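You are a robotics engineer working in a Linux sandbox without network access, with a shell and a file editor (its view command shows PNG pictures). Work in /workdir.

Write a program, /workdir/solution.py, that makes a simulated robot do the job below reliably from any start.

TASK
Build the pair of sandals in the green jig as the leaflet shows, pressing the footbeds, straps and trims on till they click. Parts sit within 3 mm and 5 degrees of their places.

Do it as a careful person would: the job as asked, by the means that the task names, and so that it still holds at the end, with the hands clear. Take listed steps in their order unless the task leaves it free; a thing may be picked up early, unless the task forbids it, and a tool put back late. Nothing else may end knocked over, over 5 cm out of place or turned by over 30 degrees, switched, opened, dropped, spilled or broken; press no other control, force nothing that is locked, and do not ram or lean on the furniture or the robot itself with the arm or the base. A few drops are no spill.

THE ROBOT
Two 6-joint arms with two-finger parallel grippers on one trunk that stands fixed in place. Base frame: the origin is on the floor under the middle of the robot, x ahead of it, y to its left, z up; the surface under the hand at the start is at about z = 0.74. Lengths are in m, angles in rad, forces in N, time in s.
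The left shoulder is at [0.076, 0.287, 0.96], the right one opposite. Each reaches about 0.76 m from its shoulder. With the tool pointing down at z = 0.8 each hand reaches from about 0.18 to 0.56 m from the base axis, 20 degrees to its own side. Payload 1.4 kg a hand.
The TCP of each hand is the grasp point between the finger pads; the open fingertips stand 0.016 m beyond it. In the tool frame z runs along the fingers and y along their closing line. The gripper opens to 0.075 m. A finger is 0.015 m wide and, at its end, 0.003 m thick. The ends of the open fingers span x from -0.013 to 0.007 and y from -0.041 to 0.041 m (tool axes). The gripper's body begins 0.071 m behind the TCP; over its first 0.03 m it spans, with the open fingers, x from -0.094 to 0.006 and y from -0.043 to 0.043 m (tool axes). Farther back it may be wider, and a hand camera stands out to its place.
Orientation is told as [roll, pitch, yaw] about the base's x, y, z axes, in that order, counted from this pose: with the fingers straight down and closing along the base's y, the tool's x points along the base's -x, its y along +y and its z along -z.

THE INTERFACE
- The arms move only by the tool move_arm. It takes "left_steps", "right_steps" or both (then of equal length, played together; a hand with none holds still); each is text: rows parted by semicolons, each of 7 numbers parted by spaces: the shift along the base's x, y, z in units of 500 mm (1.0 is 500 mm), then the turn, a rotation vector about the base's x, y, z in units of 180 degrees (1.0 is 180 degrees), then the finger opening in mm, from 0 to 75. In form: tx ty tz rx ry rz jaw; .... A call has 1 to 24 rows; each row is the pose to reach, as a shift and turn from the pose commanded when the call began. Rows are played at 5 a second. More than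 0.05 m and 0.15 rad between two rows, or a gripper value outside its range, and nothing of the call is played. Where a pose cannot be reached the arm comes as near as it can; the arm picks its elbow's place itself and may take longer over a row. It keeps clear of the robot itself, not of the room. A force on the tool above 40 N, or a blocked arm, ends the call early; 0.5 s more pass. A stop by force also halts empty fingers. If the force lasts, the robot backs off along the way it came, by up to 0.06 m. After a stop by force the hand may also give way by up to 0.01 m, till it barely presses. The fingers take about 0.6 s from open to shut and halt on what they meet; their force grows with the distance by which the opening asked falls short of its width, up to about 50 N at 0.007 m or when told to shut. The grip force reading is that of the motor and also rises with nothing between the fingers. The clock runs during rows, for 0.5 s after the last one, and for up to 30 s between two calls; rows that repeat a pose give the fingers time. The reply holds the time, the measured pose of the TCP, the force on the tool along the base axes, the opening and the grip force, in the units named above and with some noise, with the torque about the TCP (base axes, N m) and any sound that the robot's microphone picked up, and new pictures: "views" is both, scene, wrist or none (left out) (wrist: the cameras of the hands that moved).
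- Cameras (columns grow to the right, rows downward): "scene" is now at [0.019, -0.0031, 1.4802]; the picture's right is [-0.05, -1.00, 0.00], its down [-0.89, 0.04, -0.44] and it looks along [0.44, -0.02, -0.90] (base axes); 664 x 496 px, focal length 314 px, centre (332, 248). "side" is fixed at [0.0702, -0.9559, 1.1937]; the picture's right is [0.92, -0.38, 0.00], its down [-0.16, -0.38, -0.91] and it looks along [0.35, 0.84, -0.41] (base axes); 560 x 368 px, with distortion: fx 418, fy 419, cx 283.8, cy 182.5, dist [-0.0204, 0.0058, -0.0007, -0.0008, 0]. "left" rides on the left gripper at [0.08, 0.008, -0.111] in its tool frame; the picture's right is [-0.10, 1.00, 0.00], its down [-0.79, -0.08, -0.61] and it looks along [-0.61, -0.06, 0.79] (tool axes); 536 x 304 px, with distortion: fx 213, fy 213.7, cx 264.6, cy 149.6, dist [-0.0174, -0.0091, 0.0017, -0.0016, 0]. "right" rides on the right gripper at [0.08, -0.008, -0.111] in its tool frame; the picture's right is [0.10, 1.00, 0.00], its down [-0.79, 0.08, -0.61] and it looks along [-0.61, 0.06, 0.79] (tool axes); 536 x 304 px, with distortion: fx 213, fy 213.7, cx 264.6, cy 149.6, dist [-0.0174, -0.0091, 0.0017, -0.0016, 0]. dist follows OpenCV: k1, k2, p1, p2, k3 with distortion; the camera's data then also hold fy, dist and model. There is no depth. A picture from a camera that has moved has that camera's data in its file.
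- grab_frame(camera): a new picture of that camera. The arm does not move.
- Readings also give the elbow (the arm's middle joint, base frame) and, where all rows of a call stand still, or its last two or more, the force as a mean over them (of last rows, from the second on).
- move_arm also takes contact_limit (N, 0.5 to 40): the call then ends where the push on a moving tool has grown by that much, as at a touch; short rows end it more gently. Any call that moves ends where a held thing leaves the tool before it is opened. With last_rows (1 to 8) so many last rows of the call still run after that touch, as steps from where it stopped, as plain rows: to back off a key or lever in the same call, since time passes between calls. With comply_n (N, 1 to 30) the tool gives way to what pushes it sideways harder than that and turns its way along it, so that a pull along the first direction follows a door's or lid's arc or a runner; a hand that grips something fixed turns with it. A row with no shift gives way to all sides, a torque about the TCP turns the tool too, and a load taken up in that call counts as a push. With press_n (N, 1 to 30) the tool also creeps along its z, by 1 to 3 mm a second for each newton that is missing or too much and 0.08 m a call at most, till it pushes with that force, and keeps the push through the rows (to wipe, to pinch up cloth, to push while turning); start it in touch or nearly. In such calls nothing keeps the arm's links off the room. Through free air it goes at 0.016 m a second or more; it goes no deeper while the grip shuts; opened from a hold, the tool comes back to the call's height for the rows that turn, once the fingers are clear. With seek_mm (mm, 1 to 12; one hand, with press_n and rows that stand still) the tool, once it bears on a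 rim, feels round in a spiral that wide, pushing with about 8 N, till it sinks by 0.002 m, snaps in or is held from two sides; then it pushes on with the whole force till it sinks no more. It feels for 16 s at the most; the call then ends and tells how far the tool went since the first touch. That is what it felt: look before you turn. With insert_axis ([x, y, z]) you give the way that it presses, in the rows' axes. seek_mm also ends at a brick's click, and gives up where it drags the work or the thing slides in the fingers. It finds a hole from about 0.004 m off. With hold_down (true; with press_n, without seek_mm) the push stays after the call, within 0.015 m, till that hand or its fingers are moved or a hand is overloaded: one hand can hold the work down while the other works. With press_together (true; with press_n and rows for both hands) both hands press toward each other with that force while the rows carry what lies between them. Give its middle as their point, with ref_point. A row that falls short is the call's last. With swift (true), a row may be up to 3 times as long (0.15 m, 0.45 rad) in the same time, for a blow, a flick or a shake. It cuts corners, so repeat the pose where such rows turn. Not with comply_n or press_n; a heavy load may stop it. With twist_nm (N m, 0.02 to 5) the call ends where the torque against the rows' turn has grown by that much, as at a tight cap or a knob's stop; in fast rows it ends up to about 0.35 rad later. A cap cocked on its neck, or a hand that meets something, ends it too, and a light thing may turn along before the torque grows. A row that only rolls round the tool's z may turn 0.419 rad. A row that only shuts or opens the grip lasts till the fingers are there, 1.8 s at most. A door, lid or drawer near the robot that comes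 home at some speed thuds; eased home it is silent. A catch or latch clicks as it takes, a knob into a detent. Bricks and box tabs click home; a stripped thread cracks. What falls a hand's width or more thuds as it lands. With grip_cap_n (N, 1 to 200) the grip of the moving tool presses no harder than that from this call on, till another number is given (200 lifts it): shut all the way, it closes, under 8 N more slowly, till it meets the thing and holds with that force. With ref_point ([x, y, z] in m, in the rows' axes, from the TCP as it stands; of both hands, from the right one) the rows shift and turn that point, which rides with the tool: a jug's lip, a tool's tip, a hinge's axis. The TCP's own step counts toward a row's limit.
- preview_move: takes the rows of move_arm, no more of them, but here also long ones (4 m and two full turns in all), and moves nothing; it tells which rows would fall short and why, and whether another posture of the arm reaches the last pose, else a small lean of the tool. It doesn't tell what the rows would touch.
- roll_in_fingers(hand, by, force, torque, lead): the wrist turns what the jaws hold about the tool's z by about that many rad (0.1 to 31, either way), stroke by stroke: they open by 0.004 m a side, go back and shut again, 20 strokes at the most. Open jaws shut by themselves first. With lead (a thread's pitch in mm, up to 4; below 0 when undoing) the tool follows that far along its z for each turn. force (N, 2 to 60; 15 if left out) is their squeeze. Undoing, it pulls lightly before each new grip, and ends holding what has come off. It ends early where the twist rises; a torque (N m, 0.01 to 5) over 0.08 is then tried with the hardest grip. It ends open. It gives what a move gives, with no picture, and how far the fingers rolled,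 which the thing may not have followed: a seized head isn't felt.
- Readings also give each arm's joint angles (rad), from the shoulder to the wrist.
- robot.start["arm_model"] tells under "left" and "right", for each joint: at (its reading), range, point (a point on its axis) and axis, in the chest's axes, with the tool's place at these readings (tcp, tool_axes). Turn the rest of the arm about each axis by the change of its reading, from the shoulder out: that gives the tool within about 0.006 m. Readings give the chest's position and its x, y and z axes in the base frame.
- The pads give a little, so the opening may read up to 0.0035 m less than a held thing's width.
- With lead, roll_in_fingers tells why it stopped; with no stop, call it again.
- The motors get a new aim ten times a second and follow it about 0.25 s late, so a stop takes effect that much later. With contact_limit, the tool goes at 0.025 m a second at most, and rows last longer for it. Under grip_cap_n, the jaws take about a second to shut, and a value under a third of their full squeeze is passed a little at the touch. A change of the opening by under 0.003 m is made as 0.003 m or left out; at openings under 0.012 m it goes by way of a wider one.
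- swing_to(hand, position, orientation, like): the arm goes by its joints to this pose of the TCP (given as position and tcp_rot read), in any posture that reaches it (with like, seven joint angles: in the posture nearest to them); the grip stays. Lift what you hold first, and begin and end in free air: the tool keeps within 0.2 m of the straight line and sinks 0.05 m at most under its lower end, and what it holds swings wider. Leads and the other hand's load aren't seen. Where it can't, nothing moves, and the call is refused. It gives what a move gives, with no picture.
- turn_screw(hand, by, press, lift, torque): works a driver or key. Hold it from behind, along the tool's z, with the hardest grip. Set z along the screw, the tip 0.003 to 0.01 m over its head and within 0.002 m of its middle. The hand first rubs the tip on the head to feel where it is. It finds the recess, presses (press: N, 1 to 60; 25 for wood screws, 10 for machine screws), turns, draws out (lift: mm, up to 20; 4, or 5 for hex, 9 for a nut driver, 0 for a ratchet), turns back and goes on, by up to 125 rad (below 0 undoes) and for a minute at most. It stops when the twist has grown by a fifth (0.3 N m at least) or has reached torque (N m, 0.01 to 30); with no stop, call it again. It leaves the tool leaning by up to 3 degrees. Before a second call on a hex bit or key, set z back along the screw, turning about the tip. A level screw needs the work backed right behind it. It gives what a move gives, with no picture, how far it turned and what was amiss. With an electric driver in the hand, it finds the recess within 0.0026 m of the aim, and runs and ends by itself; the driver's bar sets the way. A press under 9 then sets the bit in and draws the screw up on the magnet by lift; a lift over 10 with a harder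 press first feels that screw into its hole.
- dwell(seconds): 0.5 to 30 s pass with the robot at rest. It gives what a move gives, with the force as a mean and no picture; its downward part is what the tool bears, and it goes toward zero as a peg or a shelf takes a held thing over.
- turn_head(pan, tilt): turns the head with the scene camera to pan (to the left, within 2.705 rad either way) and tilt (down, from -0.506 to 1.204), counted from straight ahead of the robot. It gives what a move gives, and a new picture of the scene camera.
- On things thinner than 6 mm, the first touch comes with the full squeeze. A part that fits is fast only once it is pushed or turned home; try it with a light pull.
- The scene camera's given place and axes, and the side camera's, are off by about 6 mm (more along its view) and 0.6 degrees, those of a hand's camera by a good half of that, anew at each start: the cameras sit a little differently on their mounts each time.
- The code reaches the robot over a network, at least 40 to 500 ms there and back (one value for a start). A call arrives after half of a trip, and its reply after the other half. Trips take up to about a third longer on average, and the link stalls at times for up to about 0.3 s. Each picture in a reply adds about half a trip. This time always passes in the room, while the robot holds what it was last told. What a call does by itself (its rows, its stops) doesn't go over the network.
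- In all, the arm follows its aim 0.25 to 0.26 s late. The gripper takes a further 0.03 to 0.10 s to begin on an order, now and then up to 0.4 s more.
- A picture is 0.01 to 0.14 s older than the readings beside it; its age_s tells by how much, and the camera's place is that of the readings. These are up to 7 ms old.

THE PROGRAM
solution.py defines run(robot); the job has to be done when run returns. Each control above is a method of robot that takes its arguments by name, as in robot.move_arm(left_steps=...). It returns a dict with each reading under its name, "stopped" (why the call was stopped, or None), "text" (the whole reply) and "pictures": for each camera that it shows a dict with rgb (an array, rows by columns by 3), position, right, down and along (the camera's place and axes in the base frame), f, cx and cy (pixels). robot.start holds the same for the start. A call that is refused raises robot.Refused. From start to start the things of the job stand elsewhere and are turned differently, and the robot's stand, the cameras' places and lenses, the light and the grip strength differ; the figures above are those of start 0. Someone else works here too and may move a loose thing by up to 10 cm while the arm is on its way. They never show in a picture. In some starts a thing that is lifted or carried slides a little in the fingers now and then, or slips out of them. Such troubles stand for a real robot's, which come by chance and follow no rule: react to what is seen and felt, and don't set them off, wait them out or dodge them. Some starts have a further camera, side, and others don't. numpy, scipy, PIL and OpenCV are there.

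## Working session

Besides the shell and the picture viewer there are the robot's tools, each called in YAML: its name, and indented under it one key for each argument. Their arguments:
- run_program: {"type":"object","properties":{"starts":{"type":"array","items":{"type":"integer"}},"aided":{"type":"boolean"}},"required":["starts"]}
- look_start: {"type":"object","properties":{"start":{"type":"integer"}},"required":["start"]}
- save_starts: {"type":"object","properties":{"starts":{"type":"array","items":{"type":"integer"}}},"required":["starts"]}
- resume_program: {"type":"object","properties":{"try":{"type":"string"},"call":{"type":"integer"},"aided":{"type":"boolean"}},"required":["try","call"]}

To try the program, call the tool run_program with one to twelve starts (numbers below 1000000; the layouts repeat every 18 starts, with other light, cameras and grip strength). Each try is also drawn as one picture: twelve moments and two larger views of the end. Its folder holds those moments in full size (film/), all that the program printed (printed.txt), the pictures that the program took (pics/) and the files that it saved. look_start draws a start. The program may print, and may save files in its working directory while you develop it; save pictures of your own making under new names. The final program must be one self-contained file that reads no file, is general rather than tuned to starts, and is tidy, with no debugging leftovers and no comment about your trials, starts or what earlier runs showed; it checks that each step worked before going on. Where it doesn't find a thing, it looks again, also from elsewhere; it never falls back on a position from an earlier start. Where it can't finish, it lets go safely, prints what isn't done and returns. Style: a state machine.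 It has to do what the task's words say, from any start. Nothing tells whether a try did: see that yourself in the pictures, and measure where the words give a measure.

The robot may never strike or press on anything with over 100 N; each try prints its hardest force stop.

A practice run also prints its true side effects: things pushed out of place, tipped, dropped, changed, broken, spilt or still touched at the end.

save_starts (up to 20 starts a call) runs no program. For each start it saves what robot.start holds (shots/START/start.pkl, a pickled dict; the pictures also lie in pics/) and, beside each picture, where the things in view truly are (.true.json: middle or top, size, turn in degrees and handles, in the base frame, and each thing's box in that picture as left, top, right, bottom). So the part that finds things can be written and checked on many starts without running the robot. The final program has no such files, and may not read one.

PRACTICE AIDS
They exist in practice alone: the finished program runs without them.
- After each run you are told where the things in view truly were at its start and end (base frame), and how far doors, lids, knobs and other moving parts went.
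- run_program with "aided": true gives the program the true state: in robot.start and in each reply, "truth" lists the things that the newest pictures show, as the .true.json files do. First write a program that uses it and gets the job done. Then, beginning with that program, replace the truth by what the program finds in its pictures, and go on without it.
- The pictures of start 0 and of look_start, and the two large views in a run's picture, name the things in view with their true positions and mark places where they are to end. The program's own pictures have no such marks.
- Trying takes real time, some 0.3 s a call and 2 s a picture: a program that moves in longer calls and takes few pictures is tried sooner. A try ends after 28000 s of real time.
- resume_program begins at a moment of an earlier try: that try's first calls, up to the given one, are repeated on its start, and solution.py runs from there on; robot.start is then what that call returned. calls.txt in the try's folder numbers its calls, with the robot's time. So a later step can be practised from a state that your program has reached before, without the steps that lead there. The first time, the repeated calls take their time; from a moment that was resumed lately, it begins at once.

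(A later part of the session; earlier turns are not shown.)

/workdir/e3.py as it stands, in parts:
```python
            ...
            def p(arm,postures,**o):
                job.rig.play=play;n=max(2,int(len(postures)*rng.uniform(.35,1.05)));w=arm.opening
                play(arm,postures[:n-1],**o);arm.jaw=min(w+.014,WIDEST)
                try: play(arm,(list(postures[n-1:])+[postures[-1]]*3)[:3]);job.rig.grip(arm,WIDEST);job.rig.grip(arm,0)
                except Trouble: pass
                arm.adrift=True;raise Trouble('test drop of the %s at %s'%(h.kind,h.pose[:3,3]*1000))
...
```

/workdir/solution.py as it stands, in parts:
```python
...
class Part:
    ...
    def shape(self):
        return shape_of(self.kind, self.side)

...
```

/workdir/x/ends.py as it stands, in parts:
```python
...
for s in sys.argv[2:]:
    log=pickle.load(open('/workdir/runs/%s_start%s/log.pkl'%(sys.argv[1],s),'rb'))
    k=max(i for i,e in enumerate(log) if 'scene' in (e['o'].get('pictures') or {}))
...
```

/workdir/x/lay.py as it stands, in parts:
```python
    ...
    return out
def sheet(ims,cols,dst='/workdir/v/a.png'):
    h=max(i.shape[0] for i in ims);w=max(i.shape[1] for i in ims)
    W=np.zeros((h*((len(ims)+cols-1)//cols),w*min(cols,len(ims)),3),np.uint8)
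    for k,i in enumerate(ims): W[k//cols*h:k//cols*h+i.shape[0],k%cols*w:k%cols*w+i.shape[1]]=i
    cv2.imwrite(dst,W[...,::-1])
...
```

run_program:
  starts: [202,203,204,205,206,207,208,209,210,211,212,213]
  aided: false

```text
start 202: the program ran to its end; ended at 1503 s after 864 calls; force stops 0; side effects: none; picture: runs/042_start202/film.png
truly, at the start (base frame, m): left outsole middle [0.6, 0.278, 0.757], turned 82.0 degrees; left cork platform middle [0.571, -0.251, 0.75], turned -91.0 degrees; right outsole middle [0.576, -0.116, 0.757], turned 92.0 degrees; right cork platform middle [0.657, 0.4, 0.75], turned 91.0 degrees; left footbed middle [0.558, 0.505, 0.745], turned -90.0 degrees; toe strap middle [0.399, 0.225, 0.752], turned -112.0 degrees; leather flower middle [0.392, 0.456, 0.745], turned -68.0 degrees; instep strap middle [0.373, 0.327, 0.753], turned -107.0 degrees; dress buckle middle [0.457, 0.389, 0.744], turned 59.0 degrees; ankle strap middle [0.602, 0.633, 0.751], turned -136.0 degrees; dome stud middle [0.382, 0.049, 0.746], turned -11.0 degrees; right footbed middle [0.568, -0.365, 0.745], turned -90.0 degrees; toe strap middle [0.377, -0.204, 0.752], turned -59.0 degrees; leather flower middle [0.407, -0.113, 0.745], turned -147.0 degrees; instep strap middle [0.451, -0.457, 0.753], turned 123.0 degrees; dress buckle middle [0.334, 0.047, 0.744], turned 179.0 degrees
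truly, at the end (base frame, m): left outsole middle [0.549, 0.129, 0.765], turned -90.0 degrees; left cork platform middle [0.55, 0.13, 0.767], turned -90.0 degrees; right outsole middle [0.549, 0.012, 0.765], turned -90.0 degrees; right cork platform middle [0.549, 0.012, 0.767], turned -90.0 degrees; left footbed middle [0.549, 0.129, 0.783], turned -90.0 degrees; toe strap middle [0.621, 0.129, 0.801], turned -90.0 degrees; leather flower middle [0.621, 0.129, 0.823], turned -89.0 degrees; instep strap middle [0.575, 0.13, 0.809], turned 90.0 degrees; dress buckle middle [0.575, 0.129, 0.838], turned 91.0 degrees; ankle strap middle [0.498, 0.128, 0.818], turned -90.0 degrees; dome stud middle [0.497, 0.129, 0.858], turned 34.0 degrees; right footbed middle [0.549, 0.012, 0.783], turned -90.0 degrees; toe strap middle [0.62, 0.012, 0.801], turned -90.0 degrees; leather flower middle [0.62, 0.012, 0.823], turned -89.0 degrees; instep strap middle [0.575, 0.012, 0.809], turned -90.0 degrees; dress buckle middle [0.575, 0.012, 0.838], turned -91.0 degrees
Setback: the left arm was stopped: stopped in row 6 (left hand): the held thing left the tool; the commanded pose is now the measured one
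Setback: the outsole is not held as it should be
Setback: the outsole does not sit in its place
Setback: the right hand has missed the flower
Both sandals are built.

start 203: the program ran to its end; ended at 1150 s after 782 calls; force stops 0; side effects: none; picture: runs/042_start203/film.png
truly, at the start (base frame, m): left outsole middle [0.53, 0.258, 0.757], turned 106.0 degrees; left cork platform middle [0.482, -0.223, 0.75], turned -97.0 degrees; right outsole middle [0.476, -0.107, 0.757], turned -90.0 degrees; right cork platform middle [0.605, 0.427, 0.75], turned 92.0 degrees; left footbed middle [0.525, 0.575, 0.745], turned 86.0 degrees; toe strap middle [0.356, 0.361, 0.752], turned -101.0 degrees; leather flower middle [0.283, 0.179, 0.745], turned -111.0 degrees; instep strap middle [0.259, 0.325, 0.753], turned -58.0 degrees; dress buckle middle [0.271, 0.097, 0.744], turned -45.0 degrees; ankle strap middle [0.386, 0.445, 0.751], turned 20.0 degrees; dome stud middle [0.278, 0.4, 0.746], turned -61.0 degrees; right footbed middle [0.447, -0.353, 0.745], turned -91.0 degrees; toe strap middle [0.305, -0.185, 0.752], turned 91.0 degrees; leather flower middle [0.366, 0.286, 0.745], turned 131.0 degrees; instep strap middle [0.28, -0.266, 0.753], turned -177.0 degrees; dress buckle middle [0.246, 0.009, 0.744], turned -77.0 degrees
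truly, at the end (base frame, m): left outsole middle [0.45, 0.128, 0.765], turned -90.0 degrees; left cork platform middle [0.45, 0.128, 0.767], turned -90.0 degrees; right outsole middle [0.451, 0.012, 0.765], turned -90.0 degrees; right cork platform middle [0.451, 0.012, 0.767], turned -89.0 degrees; left footbed middle [0.45, 0.128, 0.783], turned -90.0 degrees; toe strap middle [0.521, 0.128, 0.801], turned 90.0 degrees; leather flower middle [0.522, 0.012, 0.823], turned -30.0 degrees; instep strap middle [0.476, 0.127, 0.809], turned -90.0 degrees; dress buckle middle [0.476, 0.128, 0.838], turned -90.0 degrees; ankle strap middle [0.398, 0.128, 0.818], turned 90.0 degrees; dome stud middle [0.398, 0.128, 0.858], turned 164.0 degrees; right footbed middle [0.451, 0.012, 0.783], turned -90.0 degrees; toe strap middle [0.522, 0.012, 0.801], turned -90.0 degrees; leather flower middle [0.521, 0.128, 0.823], turned 91.0 degrees; instep strap middle [0.476, 0.013, 0.809], turned 91.0 degrees; dress buckle middle [0.476, 0.012, 0.838], turned -90.0 degrees
Both sandals are built.

start 204: the program ran to its end; ended at 1190 s after 689 calls; force stops 0; side effects: none; picture: runs/042_start204/film.png
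truly, at the start (base frame, m): left outsole middle [0.475, 0.157, 0.757], turned -106.0 degrees; left cork platform middle [0.468, -0.35, 0.75], turned -90.0 degrees; right outsole middle [0.485, -0.244, 0.757], turned -92.0 degrees; right cork platform middle [0.48, 0.292, 0.75], turned -91.0 degrees; left footbed middle [0.441, 0.403, 0.745], turned -93.0 degrees; toe strap middle [0.565, 0.523, 0.752], turned -92.0 degrees; leather flower middle [0.306, 0.164, 0.745], turned 78.0 degrees; instep strap middle [0.254, 0.422, 0.753], turned -73.0 degrees; dress buckle middle [0.253, 0.078, 0.744], turned -61.0 degrees; ankle strap middle [0.292, 0.289, 0.751], turned 69.0 degrees; dome stud middle [0.251, 0.15, 0.746], turned 52.0 degrees; right footbed middle [0.496, -0.466, 0.745], turned -98.0 degrees; toe strap middle [0.31, -0.257, 0.752], turned -177.0 degrees; leather flower middle [0.283, 0.026, 0.745], turned -88.0 degrees; instep strap middle [0.286, -0.396, 0.753], turned -122.0 degrees; dress buckle middle [0.277, -0.169, 0.744], turned 128.0 degrees
truly, at the end (base frame, m): left outsole middle [0.449, 0.029, 0.765], turned -90.0 degrees; left cork platform middle [0.449, 0.03, 0.767], turned -89.0 degrees; right outsole middle [0.449, -0.088, 0.765], turned -90.0 degrees; right cork platform middle [0.448, -0.087, 0.767], turned -89.0 degrees; left footbed middle [0.449, 0.029, 0.783], turned -90.0 degrees; toe strap middle [0.521, 0.029, 0.801], turned 90.0 degrees; leather flower middle [0.521, 0.029, 0.823], turned 91.0 degrees; instep strap middle [0.475, 0.03, 0.809], turned 90.0 degrees; dress buckle middle [0.475, 0.029, 0.838], turned 90.0 degrees; ankle strap middle [0.397, 0.029, 0.818], turned 90.0 degrees; dome stud middle [0.397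, 0.029, 0.858], turned -159.0 degrees; right footbed middle [0.449, -0.088, 0.783], turned -89.0 degrees; toe strap middle [0.52, -0.087, 0.801], turned -90.0 degrees; leather flower middle [0.52, -0.087, 0.823], turned 152.0 degrees; instep strap middle [0.475, -0.088, 0.809], turned -89.0 degrees; dress buckle middle [0.475, -0.087, 0.838], turned -89.0 degrees
Both sandals are built.

start 205: the program ran to its end; ended at 1284 s after 773 calls; force stops 0; side effects: none; picture: runs/042_start205/film.png
truly, at the start (base frame, m): left outsole middle [0.565, 0.1, 0.757], turned -95.0 degrees; left cork platform middle [0.526, -0.41, 0.75], turned -88.0 degrees; right outsole middle [0.584, -0.279, 0.757], turned -96.0 degrees; right cork platform middle [0.545, 0.216, 0.75], turned -91.0 degrees; left footbed middle [0.598, 0.367, 0.745], turned -88.0 degrees; toe strap middle [0.43, 0.421, 0.752], turned 94.0 degrees; leather flower middle [0.386, 0.065, 0.745], turned 106.0 degrees; instep strap middle [0.292, 0.25, 0.753], turned 100.0 degrees; dress buckle middle [0.312, 0.026, 0.744], turned -58.0 degrees; ankle strap middle [0.39, 0.334, 0.751], turned 78.0 degrees; dome stud middle [0.353, 0.21, 0.746], turned 8.0 degrees; right footbed middle [0.518, -0.515, 0.745], turned -90.0 degrees; toe strap middle [0.348, -0.537, 0.752], turned -15.0 degrees; leather flower middle [0.386, -0.328, 0.745], turned -154.0 degrees; instep strap middle [0.343, -0.626, 0.753], turned 166.0 degrees; dress buckle middle [0.318, -0.166, 0.744], turned 176.0 degrees
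truly, at the end (base frame, m): left outsole middle [0.499, -0.021, 0.765], turned -90.0 degrees; left cork platform middle [0.499, -0.021, 0.767], turned -90.0 degrees; right outsole middle [0.499, -0.138, 0.765], turned -90.0 degrees; right cork platform middle [0.498, -0.139, 0.767], turned -90.0 degrees; left footbed middle [0.499, -0.021, 0.783], turned -90.0 degrees; toe strap middle [0.571, -0.021, 0.801], turned -90.0 degrees; leather flower middle [0.571, -0.021, 0.823], turned 149.0 degrees; instep strap middle [0.525, -0.022, 0.809], turned -90.0 degrees; dress buckle middle [0.525, -0.021, 0.838], turned 90.0 degrees; ankle strap middle [0.447, -0.021, 0.818], turned 90.0 degrees; dome stud middle [0.447, -0.021, 0.858], turned -82.0 degrees; right footbed middle [0.499, -0.138, 0.783], turned -90.0 degrees; toe strap middle [0.571, -0.138, 0.801], turned -90.0 degrees; leather flower middle [0.571, -0.138, 0.823], turned -90.0 degrees; instep strap middle [0.525, -0.137, 0.809], turned 90.0 degrees; dress buckle middle [0.525, -0.138, 0.838], turned 90.0 degrees
Setback: the toe is no longer there
Both sandals are built.

start 206: the program ran to its end; ended at 1282 s after 652 calls; force stops 0; side effects: none; picture: runs/042_start206/film.png
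truly, at the start (base frame, m): left outsole middle [0.462, 0.218, 0.757], turned -86.0 degrees; left cork platform middle [0.487, -0.336, 0.75], turned -109.0 degrees; right outsole middle [0.468, -0.185, 0.757], turned -90.0 degrees; right cork platform middle [0.468, 0.342, 0.75], turned -96.0 degrees; left footbed middle [0.549, 0.525, 0.745], turned -112.0 degrees; toe strap middle [0.288, 0.362, 0.752], turned -76.0 degrees; leather flower middle [0.279, 0.457, 0.745], turned 106.0 degrees; instep strap middle [0.302, 0.196, 0.769], turned -88.0 degrees; dress buckle middle [0.236, 0.276, 0.744], turned -55.0 degrees; ankle strap middle [0.35, 0.546, 0.751], turned -132.0 degrees; dome stud middle [0.28, 0.14, 0.746], turned 86.0 degrees; right footbed middle [0.446, -0.501, 0.745], turned -89.0 degrees; toe strap middle [0.296, -0.258, 0.752], turned -103.0 degrees; leather flower middle [0.317, -0.339, 0.745], turned 47.0 degrees; instep strap middle [0.276, -0.479, 0.753], turned 2.0 degrees; dress buckle middle [0.26, 0.069, 0.744], turned 165.0 degrees
truly, at the end (base frame, m): left outsole middle [0.449, 0.078, 0.765], turned -90.0 degrees; left cork platform middle [0.449, 0.079, 0.767], turned -90.0 degrees; right outsole middle [0.451, -0.038, 0.765], turned -90.0 degrees; right cork platform middle [0.451, -0.038, 0.767], turned -91.0 degrees; left footbed middle [0.449, 0.078, 0.783], turned -90.0 degrees; toe strap middle [0.521, 0.078, 0.801], turned -90.0 degrees; leather flower middle [0.521, 0.078, 0.823], turned -30.0 degrees; instep strap middle [0.475, 0.077, 0.809], turned -90.0 degrees; dress buckle middle [0.475, 0.078, 0.838], turned 90.0 degrees; ankle strap middle [0.397, 0.077, 0.818], turned -90.0 degrees; dome stud middle [0.397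, 0.078, 0.858], turned -169.0 degrees; right footbed middle [0.451, -0.038, 0.783], turned -90.0 degrees; toe strap middle [0.522, -0.038, 0.801], turned -90.0 degrees; leather flower middle [0.522, -0.038, 0.823], turned 29.0 degrees; instep strap middle [0.477, -0.039, 0.809], turned -90.0 degrees; dress buckle middle [0.477, -0.038, 0.838], turned 89.0 degrees
Setback: the dome is not where it was seen
Setback: the dome is not where it was seen
Both sandals are built.

start 207: the program ran to its end; ended at 1152 s after 770 calls; force stops 0; side effects: none; picture: runs/042_start207/film.png
truly, at the start (base frame, m): left outsole middle [0.4, 0.106, 0.757], turned -81.0 degrees; left cork platform middle [0.418, -0.4, 0.75], turned -90.0 degrees; right outsole middle [0.426, -0.261, 0.757], turned -83.0 degrees; right cork platform middle [0.495, 0.241, 0.75], turned -89.0 degrees; left footbed middle [0.453, 0.375, 0.745], turned -100.0 degrees; toe strap middle [0.246, 0.401, 0.752], turned 106.0 degrees; leather flower middle [0.331, 0.246, 0.745], turned 142.0 degrees; instep strap middle [0.229, 0.154, 0.753], turned -83.0 degrees; dress buckle middle [0.223, -0.119, 0.744], turned -66.0 degrees; ankle strap middle [0.195, 0.251, 0.751], turned -82.0 degrees; dome stud middle [0.203, -0.191, 0.746], turned -89.0 degrees; right footbed middle [0.461, -0.516, 0.745], turned -91.0 degrees; toe strap middle [0.259, -0.346, 0.752], turned 89.0 degrees; leather flower middle [0.195, -0.267, 0.745], turned 147.0 degrees; instep strap middle [0.216, -0.439, 0.753], turned 177.0 degrees; dress buckle middle [0.265, -0.269, 0.744], turned 28.0 degrees
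truly, at the end (base frame, m): left outsole middle [0.401, -0.022, 0.765], turned -90.0 degrees; left cork platform middle [0.401, -0.022, 0.767], turned -90.0 degrees; right outsole middle [0.399, -0.138, 0.765], turned -90.0 degrees; right cork platform middle [0.399, -0.139, 0.767], turned -89.0 degrees; left footbed middle [0.401, -0.022, 0.783], turned -90.0 degrees; toe strap middle [0.472, -0.022, 0.801], turned 90.0 degrees; leather flower middle [0.472, -0.022, 0.823], turned -150.0 degrees; instep strap middle [0.427, -0.021, 0.809], turned 90.0 degrees; dress buckle middle [0.425, -0.138, 0.838], turned 91.0 degrees; ankle strap middle [0.349, -0.022, 0.818], turned 90.0 degrees; dome stud middle [0.349, -0.022, 0.858], turned 89.0 degrees; right footbed middle [0.399, -0.138, 0.783], turned -90.0 degrees; toe strap middle [0.471, -0.137, 0.801], turned -89.0 degrees; leather flower middle [0.471, -0.138, 0.823], turned 31.0 degrees; instep strap middle [0.425, -0.138, 0.809], turned -90.0 degrees; dress buckle middle [0.427, -0.022, 0.838], turned 89.0 degrees
Setback: the cork is not where it was seen
Both sandals are built.

start 208: the program ran to its end; ended at 1543 s after 973 calls; force stops 0; side effects: none; picture: runs/042_start208/film.png
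truly, at the start (base frame, m): left outsole middle [0.424, 0.28, 0.757], turned -86.0 degrees; left cork platform middle [0.418, -0.25, 0.75], turned -90.0 degrees; right outsole middle [0.408, -0.095, 0.757], turned -95.0 degrees; right cork platform middle [0.418, 0.39, 0.75], turned -90.0 degrees; left footbed middle [0.448, 0.624, 0.745], turned -12.0 degrees; toe strap middle [0.246, 0.401, 0.752], turned -13.0 degrees; leather flower middle [0.245, -0.005, 0.745], turned -147.0 degrees; instep strap middle [0.199, 0.297, 0.753], turned 92.0 degrees; dress buckle middle [0.251, 0.21, 0.744], turned 159.0 degrees; ankle strap middle [0.243, 0.54, 0.751], turned 92.0 degrees; dome stud middle [0.196, 0.144, 0.746], turned -44.0 degrees; right footbed middle [0.478, -0.364, 0.745], turned -92.0 degrees; toe strap middle [0.252, -0.231, 0.752], turned -113.0 degrees; leather flower middle [0.275, -0.331, 0.745], turned 117.0 degrees; instep strap middle [0.285, -0.434, 0.753], turned 141.0 degrees; dress buckle middle [0.183, -0.249, 0.744], turned -138.0 degrees
truly, at the end (base frame, m): left outsole middle [0.4, 0.127, 0.765], turned -90.0 degrees; left cork platform middle [0.4, 0.128, 0.767], turned -90.0 degrees; right outsole middle [0.399, 0.01, 0.765], turned -90.0 degrees; right cork platform middle [0.399, 0.01, 0.767], turned -90.0 degrees; left footbed middle [0.4, 0.127, 0.783], turned -90.0 degrees; toe strap middle [0.472, 0.127, 0.801], turned -90.0 degrees; leather flower middle [0.472, 0.127, 0.823], turned 150.0 degrees; instep strap middle [0.426, 0.128, 0.809], turned 90.0 degrees; dress buckle middle [0.426, 0.127, 0.838], turned 88.0 degrees; ankle strap middle [0.348, 0.127, 0.818], turned -90.0 degrees; dome stud middle [0.348, 0.127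, 0.858], turned 31.0 degrees; right footbed middle [0.399, 0.01, 0.783], turned -90.0 degrees; toe strap middle [0.471, 0.01, 0.801], turned 91.0 degrees; leather flower middle [0.471, 0.01, 0.823], turned 90.0 degrees; instep strap middle [0.425, 0.011, 0.809], turned 89.0 degrees; dress buckle middle [0.425, 0.011, 0.838], turned -91.0 degrees
Setback: the dome does not go into its place in this grasp
Setback: the dome does not go into its place in this grasp
Both sandals are built.

start 209: the program ran to its end; ended at 1249 s after 794 calls; force stops 0; side effects: none; picture: runs/042_start209/film.png
truly, at the start (base frame, m): left outsole middle [0.568, 0.175, 0.757], turned -90.0 degrees; left cork platform middle [0.55, -0.335, 0.75], turned -93.0 degrees; right outsole middle [0.551, -0.216, 0.757], turned -89.0 degrees; right cork platform middle [0.607, 0.286, 0.75], turned 93.0 degrees; left footbed middle [0.627, 0.485, 0.745], turned -155.0 degrees; toe strap middle [0.36, 0.439, 0.752], turned 168.0 degrees; leather flower middle [0.401, 0.08, 0.745], turned -70.0 degrees; instep strap middle [0.347, 0.219, 0.753], turned -87.0 degrees; dress buckle middle [0.41, 0.184, 0.744], turned -143.0 degrees; ankle strap middle [0.461, 0.419, 0.751], turned -57.0 degrees; dome stud middle [0.341, -0.144, 0.746], turned 134.0 degrees; right footbed middle [0.614, -0.498, 0.745], turned -94.0 degrees; toe strap middle [0.393, -0.24, 0.752], turned -87.0 degrees; leather flower middle [0.35, -0.046, 0.745], turned 105.0 degrees; instep strap middle [0.371, -0.365, 0.753], turned 18.0 degrees; dress buckle middle [0.343, 0.007, 0.744], turned 8.0 degrees
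truly, at the end (base frame, m): left outsole middle [0.55, 0.029, 0.765], turned -90.0 degrees; left cork platform middle [0.551, 0.03, 0.767], turned -90.0 degrees; right outsole middle [0.549, -0.088, 0.765], turned -90.0 degrees; right cork platform middle [0.549, -0.088, 0.767], turned -90.0 degrees; left footbed middle [0.55, 0.029, 0.783], turned -90.0 degrees; toe strap middle [0.622, 0.029, 0.801], turned 90.0 degrees; leather flower middle [0.622, 0.029, 0.823], turned -91.0 degrees; instep strap middle [0.576, 0.028, 0.809], turned -90.0 degrees; dress buckle middle [0.576, 0.029, 0.838], turned -91.0 degrees; ankle strap middle [0.499, 0.029, 0.818], turned -91.0 degrees; dome stud middle [0.499, 0.029, 0.858], turned 117.0 degrees; right footbed middle [0.549, -0.088, 0.783], turned -90.0 degrees; toe strap middle [0.62, -0.088, 0.801], turned -90.0 degrees; leather flower middle [0.62, -0.088, 0.823], turned 89.0 degrees; instep strap middle [0.575, -0.087, 0.809], turned 89.0 degrees; dress buckle middle [0.575, -0.087, 0.838], turned -91.0 degrees
Setback: the left arm was stopped: stopped in row 1 (left hand): the held thing left the tool; the commanded pose is now the measured one
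Setback: the ankle is not held as it should be
Both sandals are built.

start 210: the program ran to its end; ended at 1307 s after 826 calls; force stops 0; side effects: none; picture: runs/042_start210/film.png
truly, at the start (base frame, m): left outsole middle [0.37, 0.137, 0.757], turned -89.0 degrees; left cork platform middle [0.417, -0.353, 0.75], turned 97.0 degrees; right outsole middle [0.403, -0.229, 0.757], turned -88.0 degrees; right cork platform middle [0.453, 0.288, 0.75], turned 99.0 degrees; left footbed middle [0.419, 0.495, 0.745], turned 20.0 degrees; toe strap middle [0.267, 0.251, 0.752], turned 130.0 degrees; leather flower middle [0.179, 0.279, 0.745], turned 157.0 degrees; instep strap middle [0.198, 0.161, 0.753], turned 175.0 degrees; dress buckle middle [0.193, -0.149, 0.744], turned -30.0 degrees; ankle strap middle [0.232, 0.439, 0.751], turned 74.0 degrees; dome stud middle [0.245, 0.354, 0.746], turned -133.0 degrees; right footbed middle [0.357, -0.517, 0.745], turned 108.0 degrees; toe strap middle [0.213, -0.27, 0.752], turned 22.0 degrees; leather flower middle [0.208, -0.343, 0.745], turned -177.0 degrees; instep strap middle [0.182, -0.447, 0.753], turned 91.0 degrees; dress buckle middle [0.18, 0.012, 0.744], turned 141.0 degrees
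truly, at the end (base frame, m): left outsole middle [0.35, 0.027, 0.765], turned -90.0 degrees; left cork platform middle [0.349, 0.028, 0.767], turned -90.0 degrees; right outsole middle [0.349, -0.087, 0.765], turned -90.0 degrees; right cork platform middle [0.349, -0.087, 0.767], turned -90.0 degrees; left footbed middle [0.35, 0.027, 0.783], turned -90.0 degrees; toe strap middle [0.422, 0.027, 0.801], turned 90.0 degrees; leather flower middle [0.422, 0.027, 0.823], turned -93.0 degrees; instep strap middle [0.376, 0.028, 0.809], turned 90.0 degrees; dress buckle middle [0.376, 0.027, 0.838], turned -90.0 degrees; ankle strap middle [0.298, 0.026, 0.818], turned -90.0 degrees; dome stud middle [0.298, 0.027, 0.858], turned -12.0 degrees; right footbed middle [0.349, -0.087, 0.783], turned -90.0 degrees; toe strap middle [0.421, -0.087, 0.801], turned -90.0 degrees; leather flower middle [0.421, -0.087, 0.823], turned 150.0 degrees; instep strap middle [0.375, -0.086, 0.809], turned 91.0 degrees; dress buckle middle [0.375, -0.087, 0.838], turned -90.0 degrees
Both sandals are built.

start 211: the program ran to its end; ended at 1593 s after 831 calls; force stops 0; side effects: none; picture: runs/042_start211/film.png
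truly, at the start (base frame, m): left outsole middle [0.518, 0.225, 0.757], turned -90.0 degrees; left cork platform middle [0.519, -0.311, 0.75], turned -90.0 degrees; right outsole middle [0.518, -0.185, 0.757], turned -90.0 degrees; right cork platform middle [0.544, 0.348, 0.75], turned -88.0 degrees; left footbed middle [0.549, 0.488, 0.745], turned -86.0 degrees; toe strap middle [0.337, 0.361, 0.761], turned -121.0 degrees; leather flower middle [0.303, 0.143, 0.745], turned 83.0 degrees; instep strap middle [0.345, 0.268, 0.753], turned -8.0 degrees; dress buckle middle [0.313, 0.059, 0.744], turned -119.0 degrees; ankle strap middle [0.362, 0.474, 0.751], turned 34.0 degrees; dome stud middle [0.527, 0.153, 0.746], turned 87.0 degrees; right footbed middle [0.518, -0.415, 0.745], turned -90.0 degrees; toe strap middle [0.336, -0.253, 0.752], turned 22.0 degrees; leather flower middle [0.325, -0.347, 0.745], turned -57.0 degrees; instep strap middle [0.339, -0.44, 0.753], turned 4.0 degrees; dress buckle middle [0.313, -0.125, 0.744], turned -115.0 degrees
truly, at the end (base frame, m): left outsole middle [0.499, 0.078, 0.765], turned -90.0 degrees; left cork platform middle [0.499, 0.078, 0.767], turned -89.0 degrees; right outsole middle [0.499, -0.037, 0.765], turned -90.0 degrees; right cork platform middle [0.499, -0.037, 0.767], turned -90.0 degrees; left footbed middle [0.499, 0.078, 0.783], turned -90.0 degrees; toe strap middle [0.571, 0.078, 0.801], turned -89.0 degrees; leather flower middle [0.571, 0.078, 0.823], turned 150.0 degrees; instep strap middle [0.525, 0.079, 0.809], turned 90.0 degrees; dress buckle middle [0.525, 0.078, 0.838], turned -89.0 degrees; ankle strap middle [0.447, 0.077, 0.818], turned -90.0 degrees; dome stud middle [0.447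, 0.077, 0.858], turned 73.0 degrees; right footbed middle [0.499, -0.037, 0.783], turned -90.0 degrees; toe strap middle [0.57, -0.036, 0.801], turned -90.0 degrees; leather flower middle [0.57, -0.036, 0.823], turned -91.0 degrees; instep strap middle [0.525, -0.037, 0.809], turned -90.0 degrees; dress buckle middle [0.525, -0.037, 0.838], turned -90.0 degrees
Both sandals are built.

start 212: the program ran to its end; ended at 1322 s after 786 calls; force stops 0; side effects: none; picture: runs/042_start212/film.png
truly, at the start (base frame, m): left outsole middle [0.445, 0.11, 0.757], turned -95.0 degrees; left cork platform middle [0.483, -0.406, 0.75], turned -87.0 degrees; right outsole middle [0.444, -0.283, 0.757], turned -96.0 degrees; right cork platform middle [0.605, 0.259, 0.75], turned 101.0 degrees; left footbed middle [0.484, 0.485, 0.745], turned -179.0 degrees; toe strap middle [0.225, 0.248, 0.752], turned -128.0 degrees; leather flower middle [0.322, 0.217, 0.745], turned -161.0 degrees; instep strap middle [0.211, 0.101, 0.753], turned -108.0 degrees; dress buckle middle [0.241, -0.122, 0.744], turned -78.0 degrees; ankle strap middle [0.282, 0.373, 0.751], turned -153.0 degrees; dome stud middle [0.284, 0.16, 0.746], turned 45.0 degrees; right footbed middle [0.562, -0.531, 0.745], turned -92.0 degrees; toe strap middle [0.262, -0.23, 0.752], turned -153.0 degrees; leather flower middle [0.197, -0.19, 0.745], turned -43.0 degrees; instep strap middle [0.333, -0.559, 0.753], turned -4.0 degrees; dress buckle middle [0.253, -0.333, 0.744], turned 95.0 degrees
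truly, at the end (base frame, m): left outsole middle [0.4, -0.022, 0.765], turned -90.0 degrees; left cork platform middle [0.401, -0.022, 0.767], turned -90.0 degrees; right outsole middle [0.399, -0.137, 0.765], turned -90.0 degrees; right cork platform middle [0.399, -0.137, 0.767], turned -90.0 degrees; left footbed middle [0.4, -0.022, 0.783], turned -90.0 degrees; toe strap middle [0.472, -0.023, 0.801], turned 90.0 degrees; leather flower middle [0.472, -0.023, 0.823], turned -150.0 degrees; instep strap middle [0.426, -0.022, 0.809], turned 89.0 degrees; dress buckle middle [0.425, -0.137, 0.838], turned -90.0 degrees; ankle strap middle [0.348, -0.022, 0.818], turned 90.0 degrees; dome stud middle [0.348, -0.023, 0.858], turned 167.0 degrees; right footbed middle [0.399, -0.137, 0.783], turned -90.0 degrees; toe strap middle [0.47, -0.137, 0.801], turned -90.0 degrees; leather flower middle [0.47, -0.137, 0.823], turned 31.0 degrees; instep strap middle [0.425, -0.137, 0.809], turned -90.0 degrees; dress buckle middle [0.426, -0.023, 0.838], turned -91.0 degrees
Setback: the flower is not held as it should be
Both sandals are built.

start 213: the program ran to its end; ended at 1133 s after 706 calls; force stops 0; side effects: none; picture: runs/042_start213/film.png
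truly, at the start (base frame, m): left outsole middle [0.485, 0.216, 0.757], turned -90.0 degrees; left cork platform middle [0.522, -0.335, 0.75], turned -111.0 degrees; right outsole middle [0.494, -0.157, 0.757], turned -85.0 degrees; right cork platform middle [0.474, 0.334, 0.75], turned -85.0 degrees; left footbed middle [0.59, 0.478, 0.745], turned -91.0 degrees; toe strap middle [0.252, 0.238, 0.752], turned -97.0 degrees; leather flower middle [0.321, 0.235, 0.745], turned 60.0 degrees; instep strap middle [0.271, 0.504, 0.753], turned 102.0 degrees; dress buckle middle [0.328, 0.174, 0.744], turned 154.0 degrees; ankle strap middle [0.299, 0.361, 0.751], turned 72.0 degrees; dome stud middle [0.298, -0.057, 0.746], turned 77.0 degrees; right footbed middle [0.509, -0.496, 0.745], turned -90.0 degrees; toe strap middle [0.312, -0.174, 0.752], turned 70.0 degrees; leather flower middle [0.303, -0.267, 0.745], turned 108.0 degrees; instep strap middle [0.306, -0.382, 0.753], turned -144.0 degrees; dress buckle middle [0.25, -0.015, 0.744], turned 109.0 degrees
truly, at the end (base frame, m): left outsole middle [0.45, 0.078, 0.765], turned -89.0 degrees; left cork platform middle [0.45, 0.078, 0.767], turned -90.0 degrees; right outsole middle [0.449, -0.038, 0.765], turned -90.0 degrees; right cork platform middle [0.449, -0.039, 0.767], turned -90.0 degrees; left footbed middle [0.45, 0.078, 0.783], turned -89.0 degrees; toe strap middle [0.521, 0.079, 0.801], turned -89.0 degrees; leather flower middle [0.521, 0.078, 0.823], turned 32.0 degrees; instep strap middle [0.476, 0.077, 0.809], turned -89.0 degrees; dress buckle middle [0.476, 0.078, 0.838], turned 91.0 degrees; ankle strap middle [0.398, 0.077, 0.818], turned -90.0 degrees; dome stud middle [0.397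, -0.037, 0.858], turned 49.0 degrees; right footbed middle [0.449, -0.038, 0.783], turned -90.0 degrees; toe strap middle [0.521, -0.038, 0.801], turned 89.0 degrees; leather flower middle [0.521, -0.038, 0.823], turned 29.0 degrees; instep strap middle [0.475, -0.037, 0.809], turned 90.0 degrees; dress buckle middle [0.475, -0.038, 0.838], turned 90.0 degrees
Setback: the cork is not where it was seen
Setback: the footbed is not where it was seen
Both sandals are built.
```

```bash
cd /workdir; md5sum solution.py runs/042_start213/solution.py; ls runs/042_start202/pics | tail -4; cat > x/fin.py <<'EOF'
# fin.py run starts... : the last picture of a hand that shows the sandals, beside the head's view of the end
import sys,glob,cv2,numpy as np
ims=[]
for s in sys.argv[2:]:
    f='/workdir/runs/%s_start%s'%(sys.argv[1],s)
    end=cv2.imread(sorted(glob.glob(f+'/film/*.png'))[-1]);h,w=end.shape[:2]
    hand=cv2.imread(sorted(glob.glob(f+'/pics/*.png'),key=lambda p:int(p.split('/')[-1].split('_')[0]))[-1])
    a=cv2.resize(end[int(.36*h):int(.76*h),int(.36*w):int(.64*w)],(340,304),interpolation=cv2.INTER_CUBIC)
    im=np.hstack([a,hand[:,110:430]]);cv2.putText(im,s,(4,18),0,.6,(0,0,0),3);cv2.putText(im,s,(4,18),0,.6,(0,255,255),1);ims.append(im)
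ims+=[ims[0]*0]*(-len(ims)%3)
cv2.imwrite('/workdir/v/a.png',np.vstack([np.hstack(ims[k:k+3]) for k in range(0,len(ims),3)]))
EOF
python3 x/fin.py 042 202 203 204 205 206 207 208 209 210 211 212 213
```

```text
1048a87c17ec2b4fa4b15a3f3672bf31  solution.py
1048a87c17ec2b4fa4b15a3f3672bf31  runs/042_start213/solution.py
906_left.json
906_left.png
916_left.json
916_left.png
```

View /workdir/v/a.png

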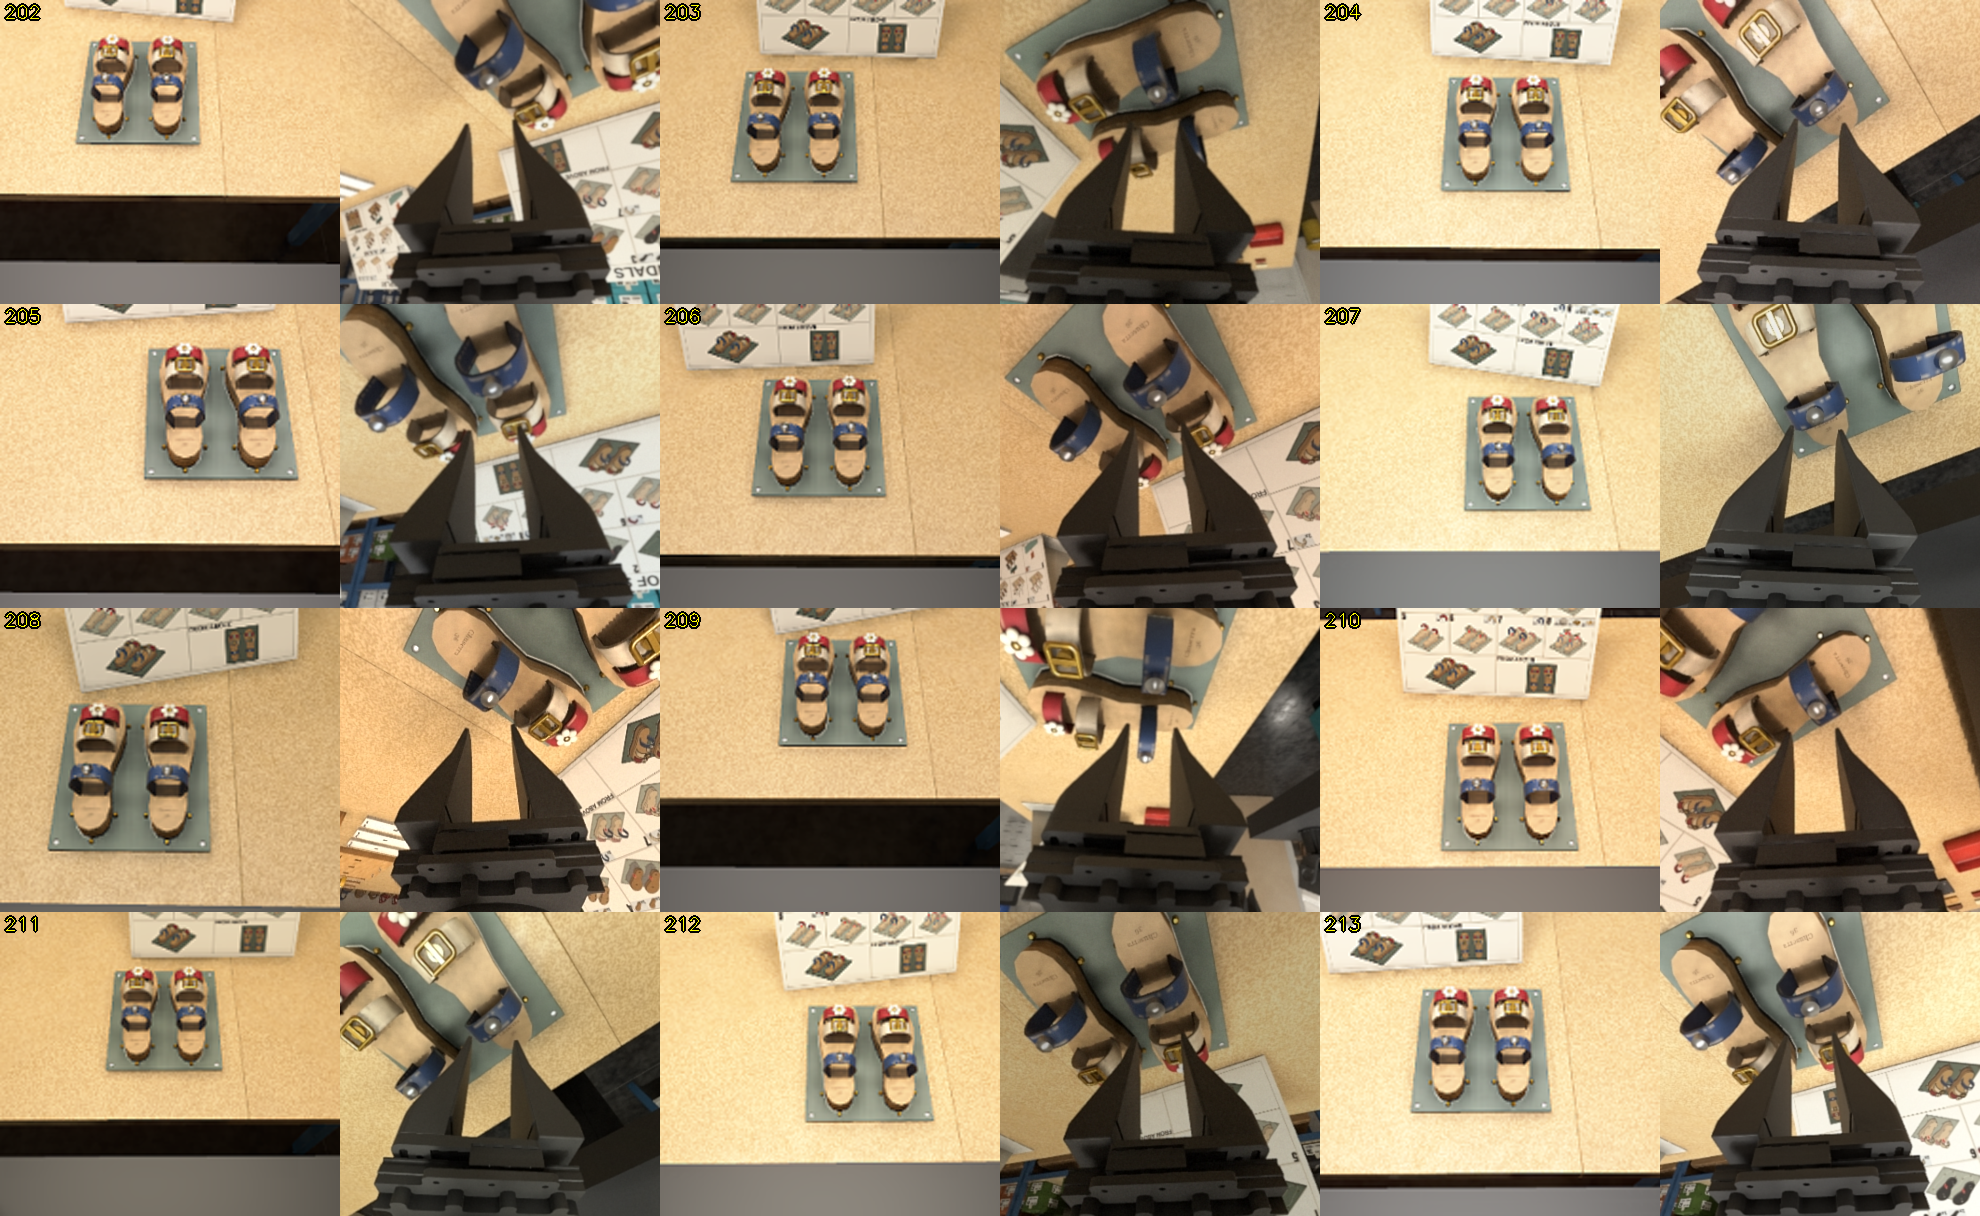

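```bash
cd /workdir && md5sum solution.py && wc -l solution.py && grep -nE "open\(|pickle|truth|imwrite|\.save\(|import " solution.py
```

```text
1048a87c17ec2b4fa4b15a3f3672bf31  solution.py
2831 solution.py
6:import contextlib
7:import copy
8:import functools
9:import itertools
10:from dataclasses import dataclass
11:from typing import NamedTuple
13:import cv2
14:import numpy as np
15:from scipy import fft, ndimage
16:from scipy.spatial.transform import Rotation
967:    """One arm: its readings, what it was last told, and the errors that lie between readings and truth."""
```

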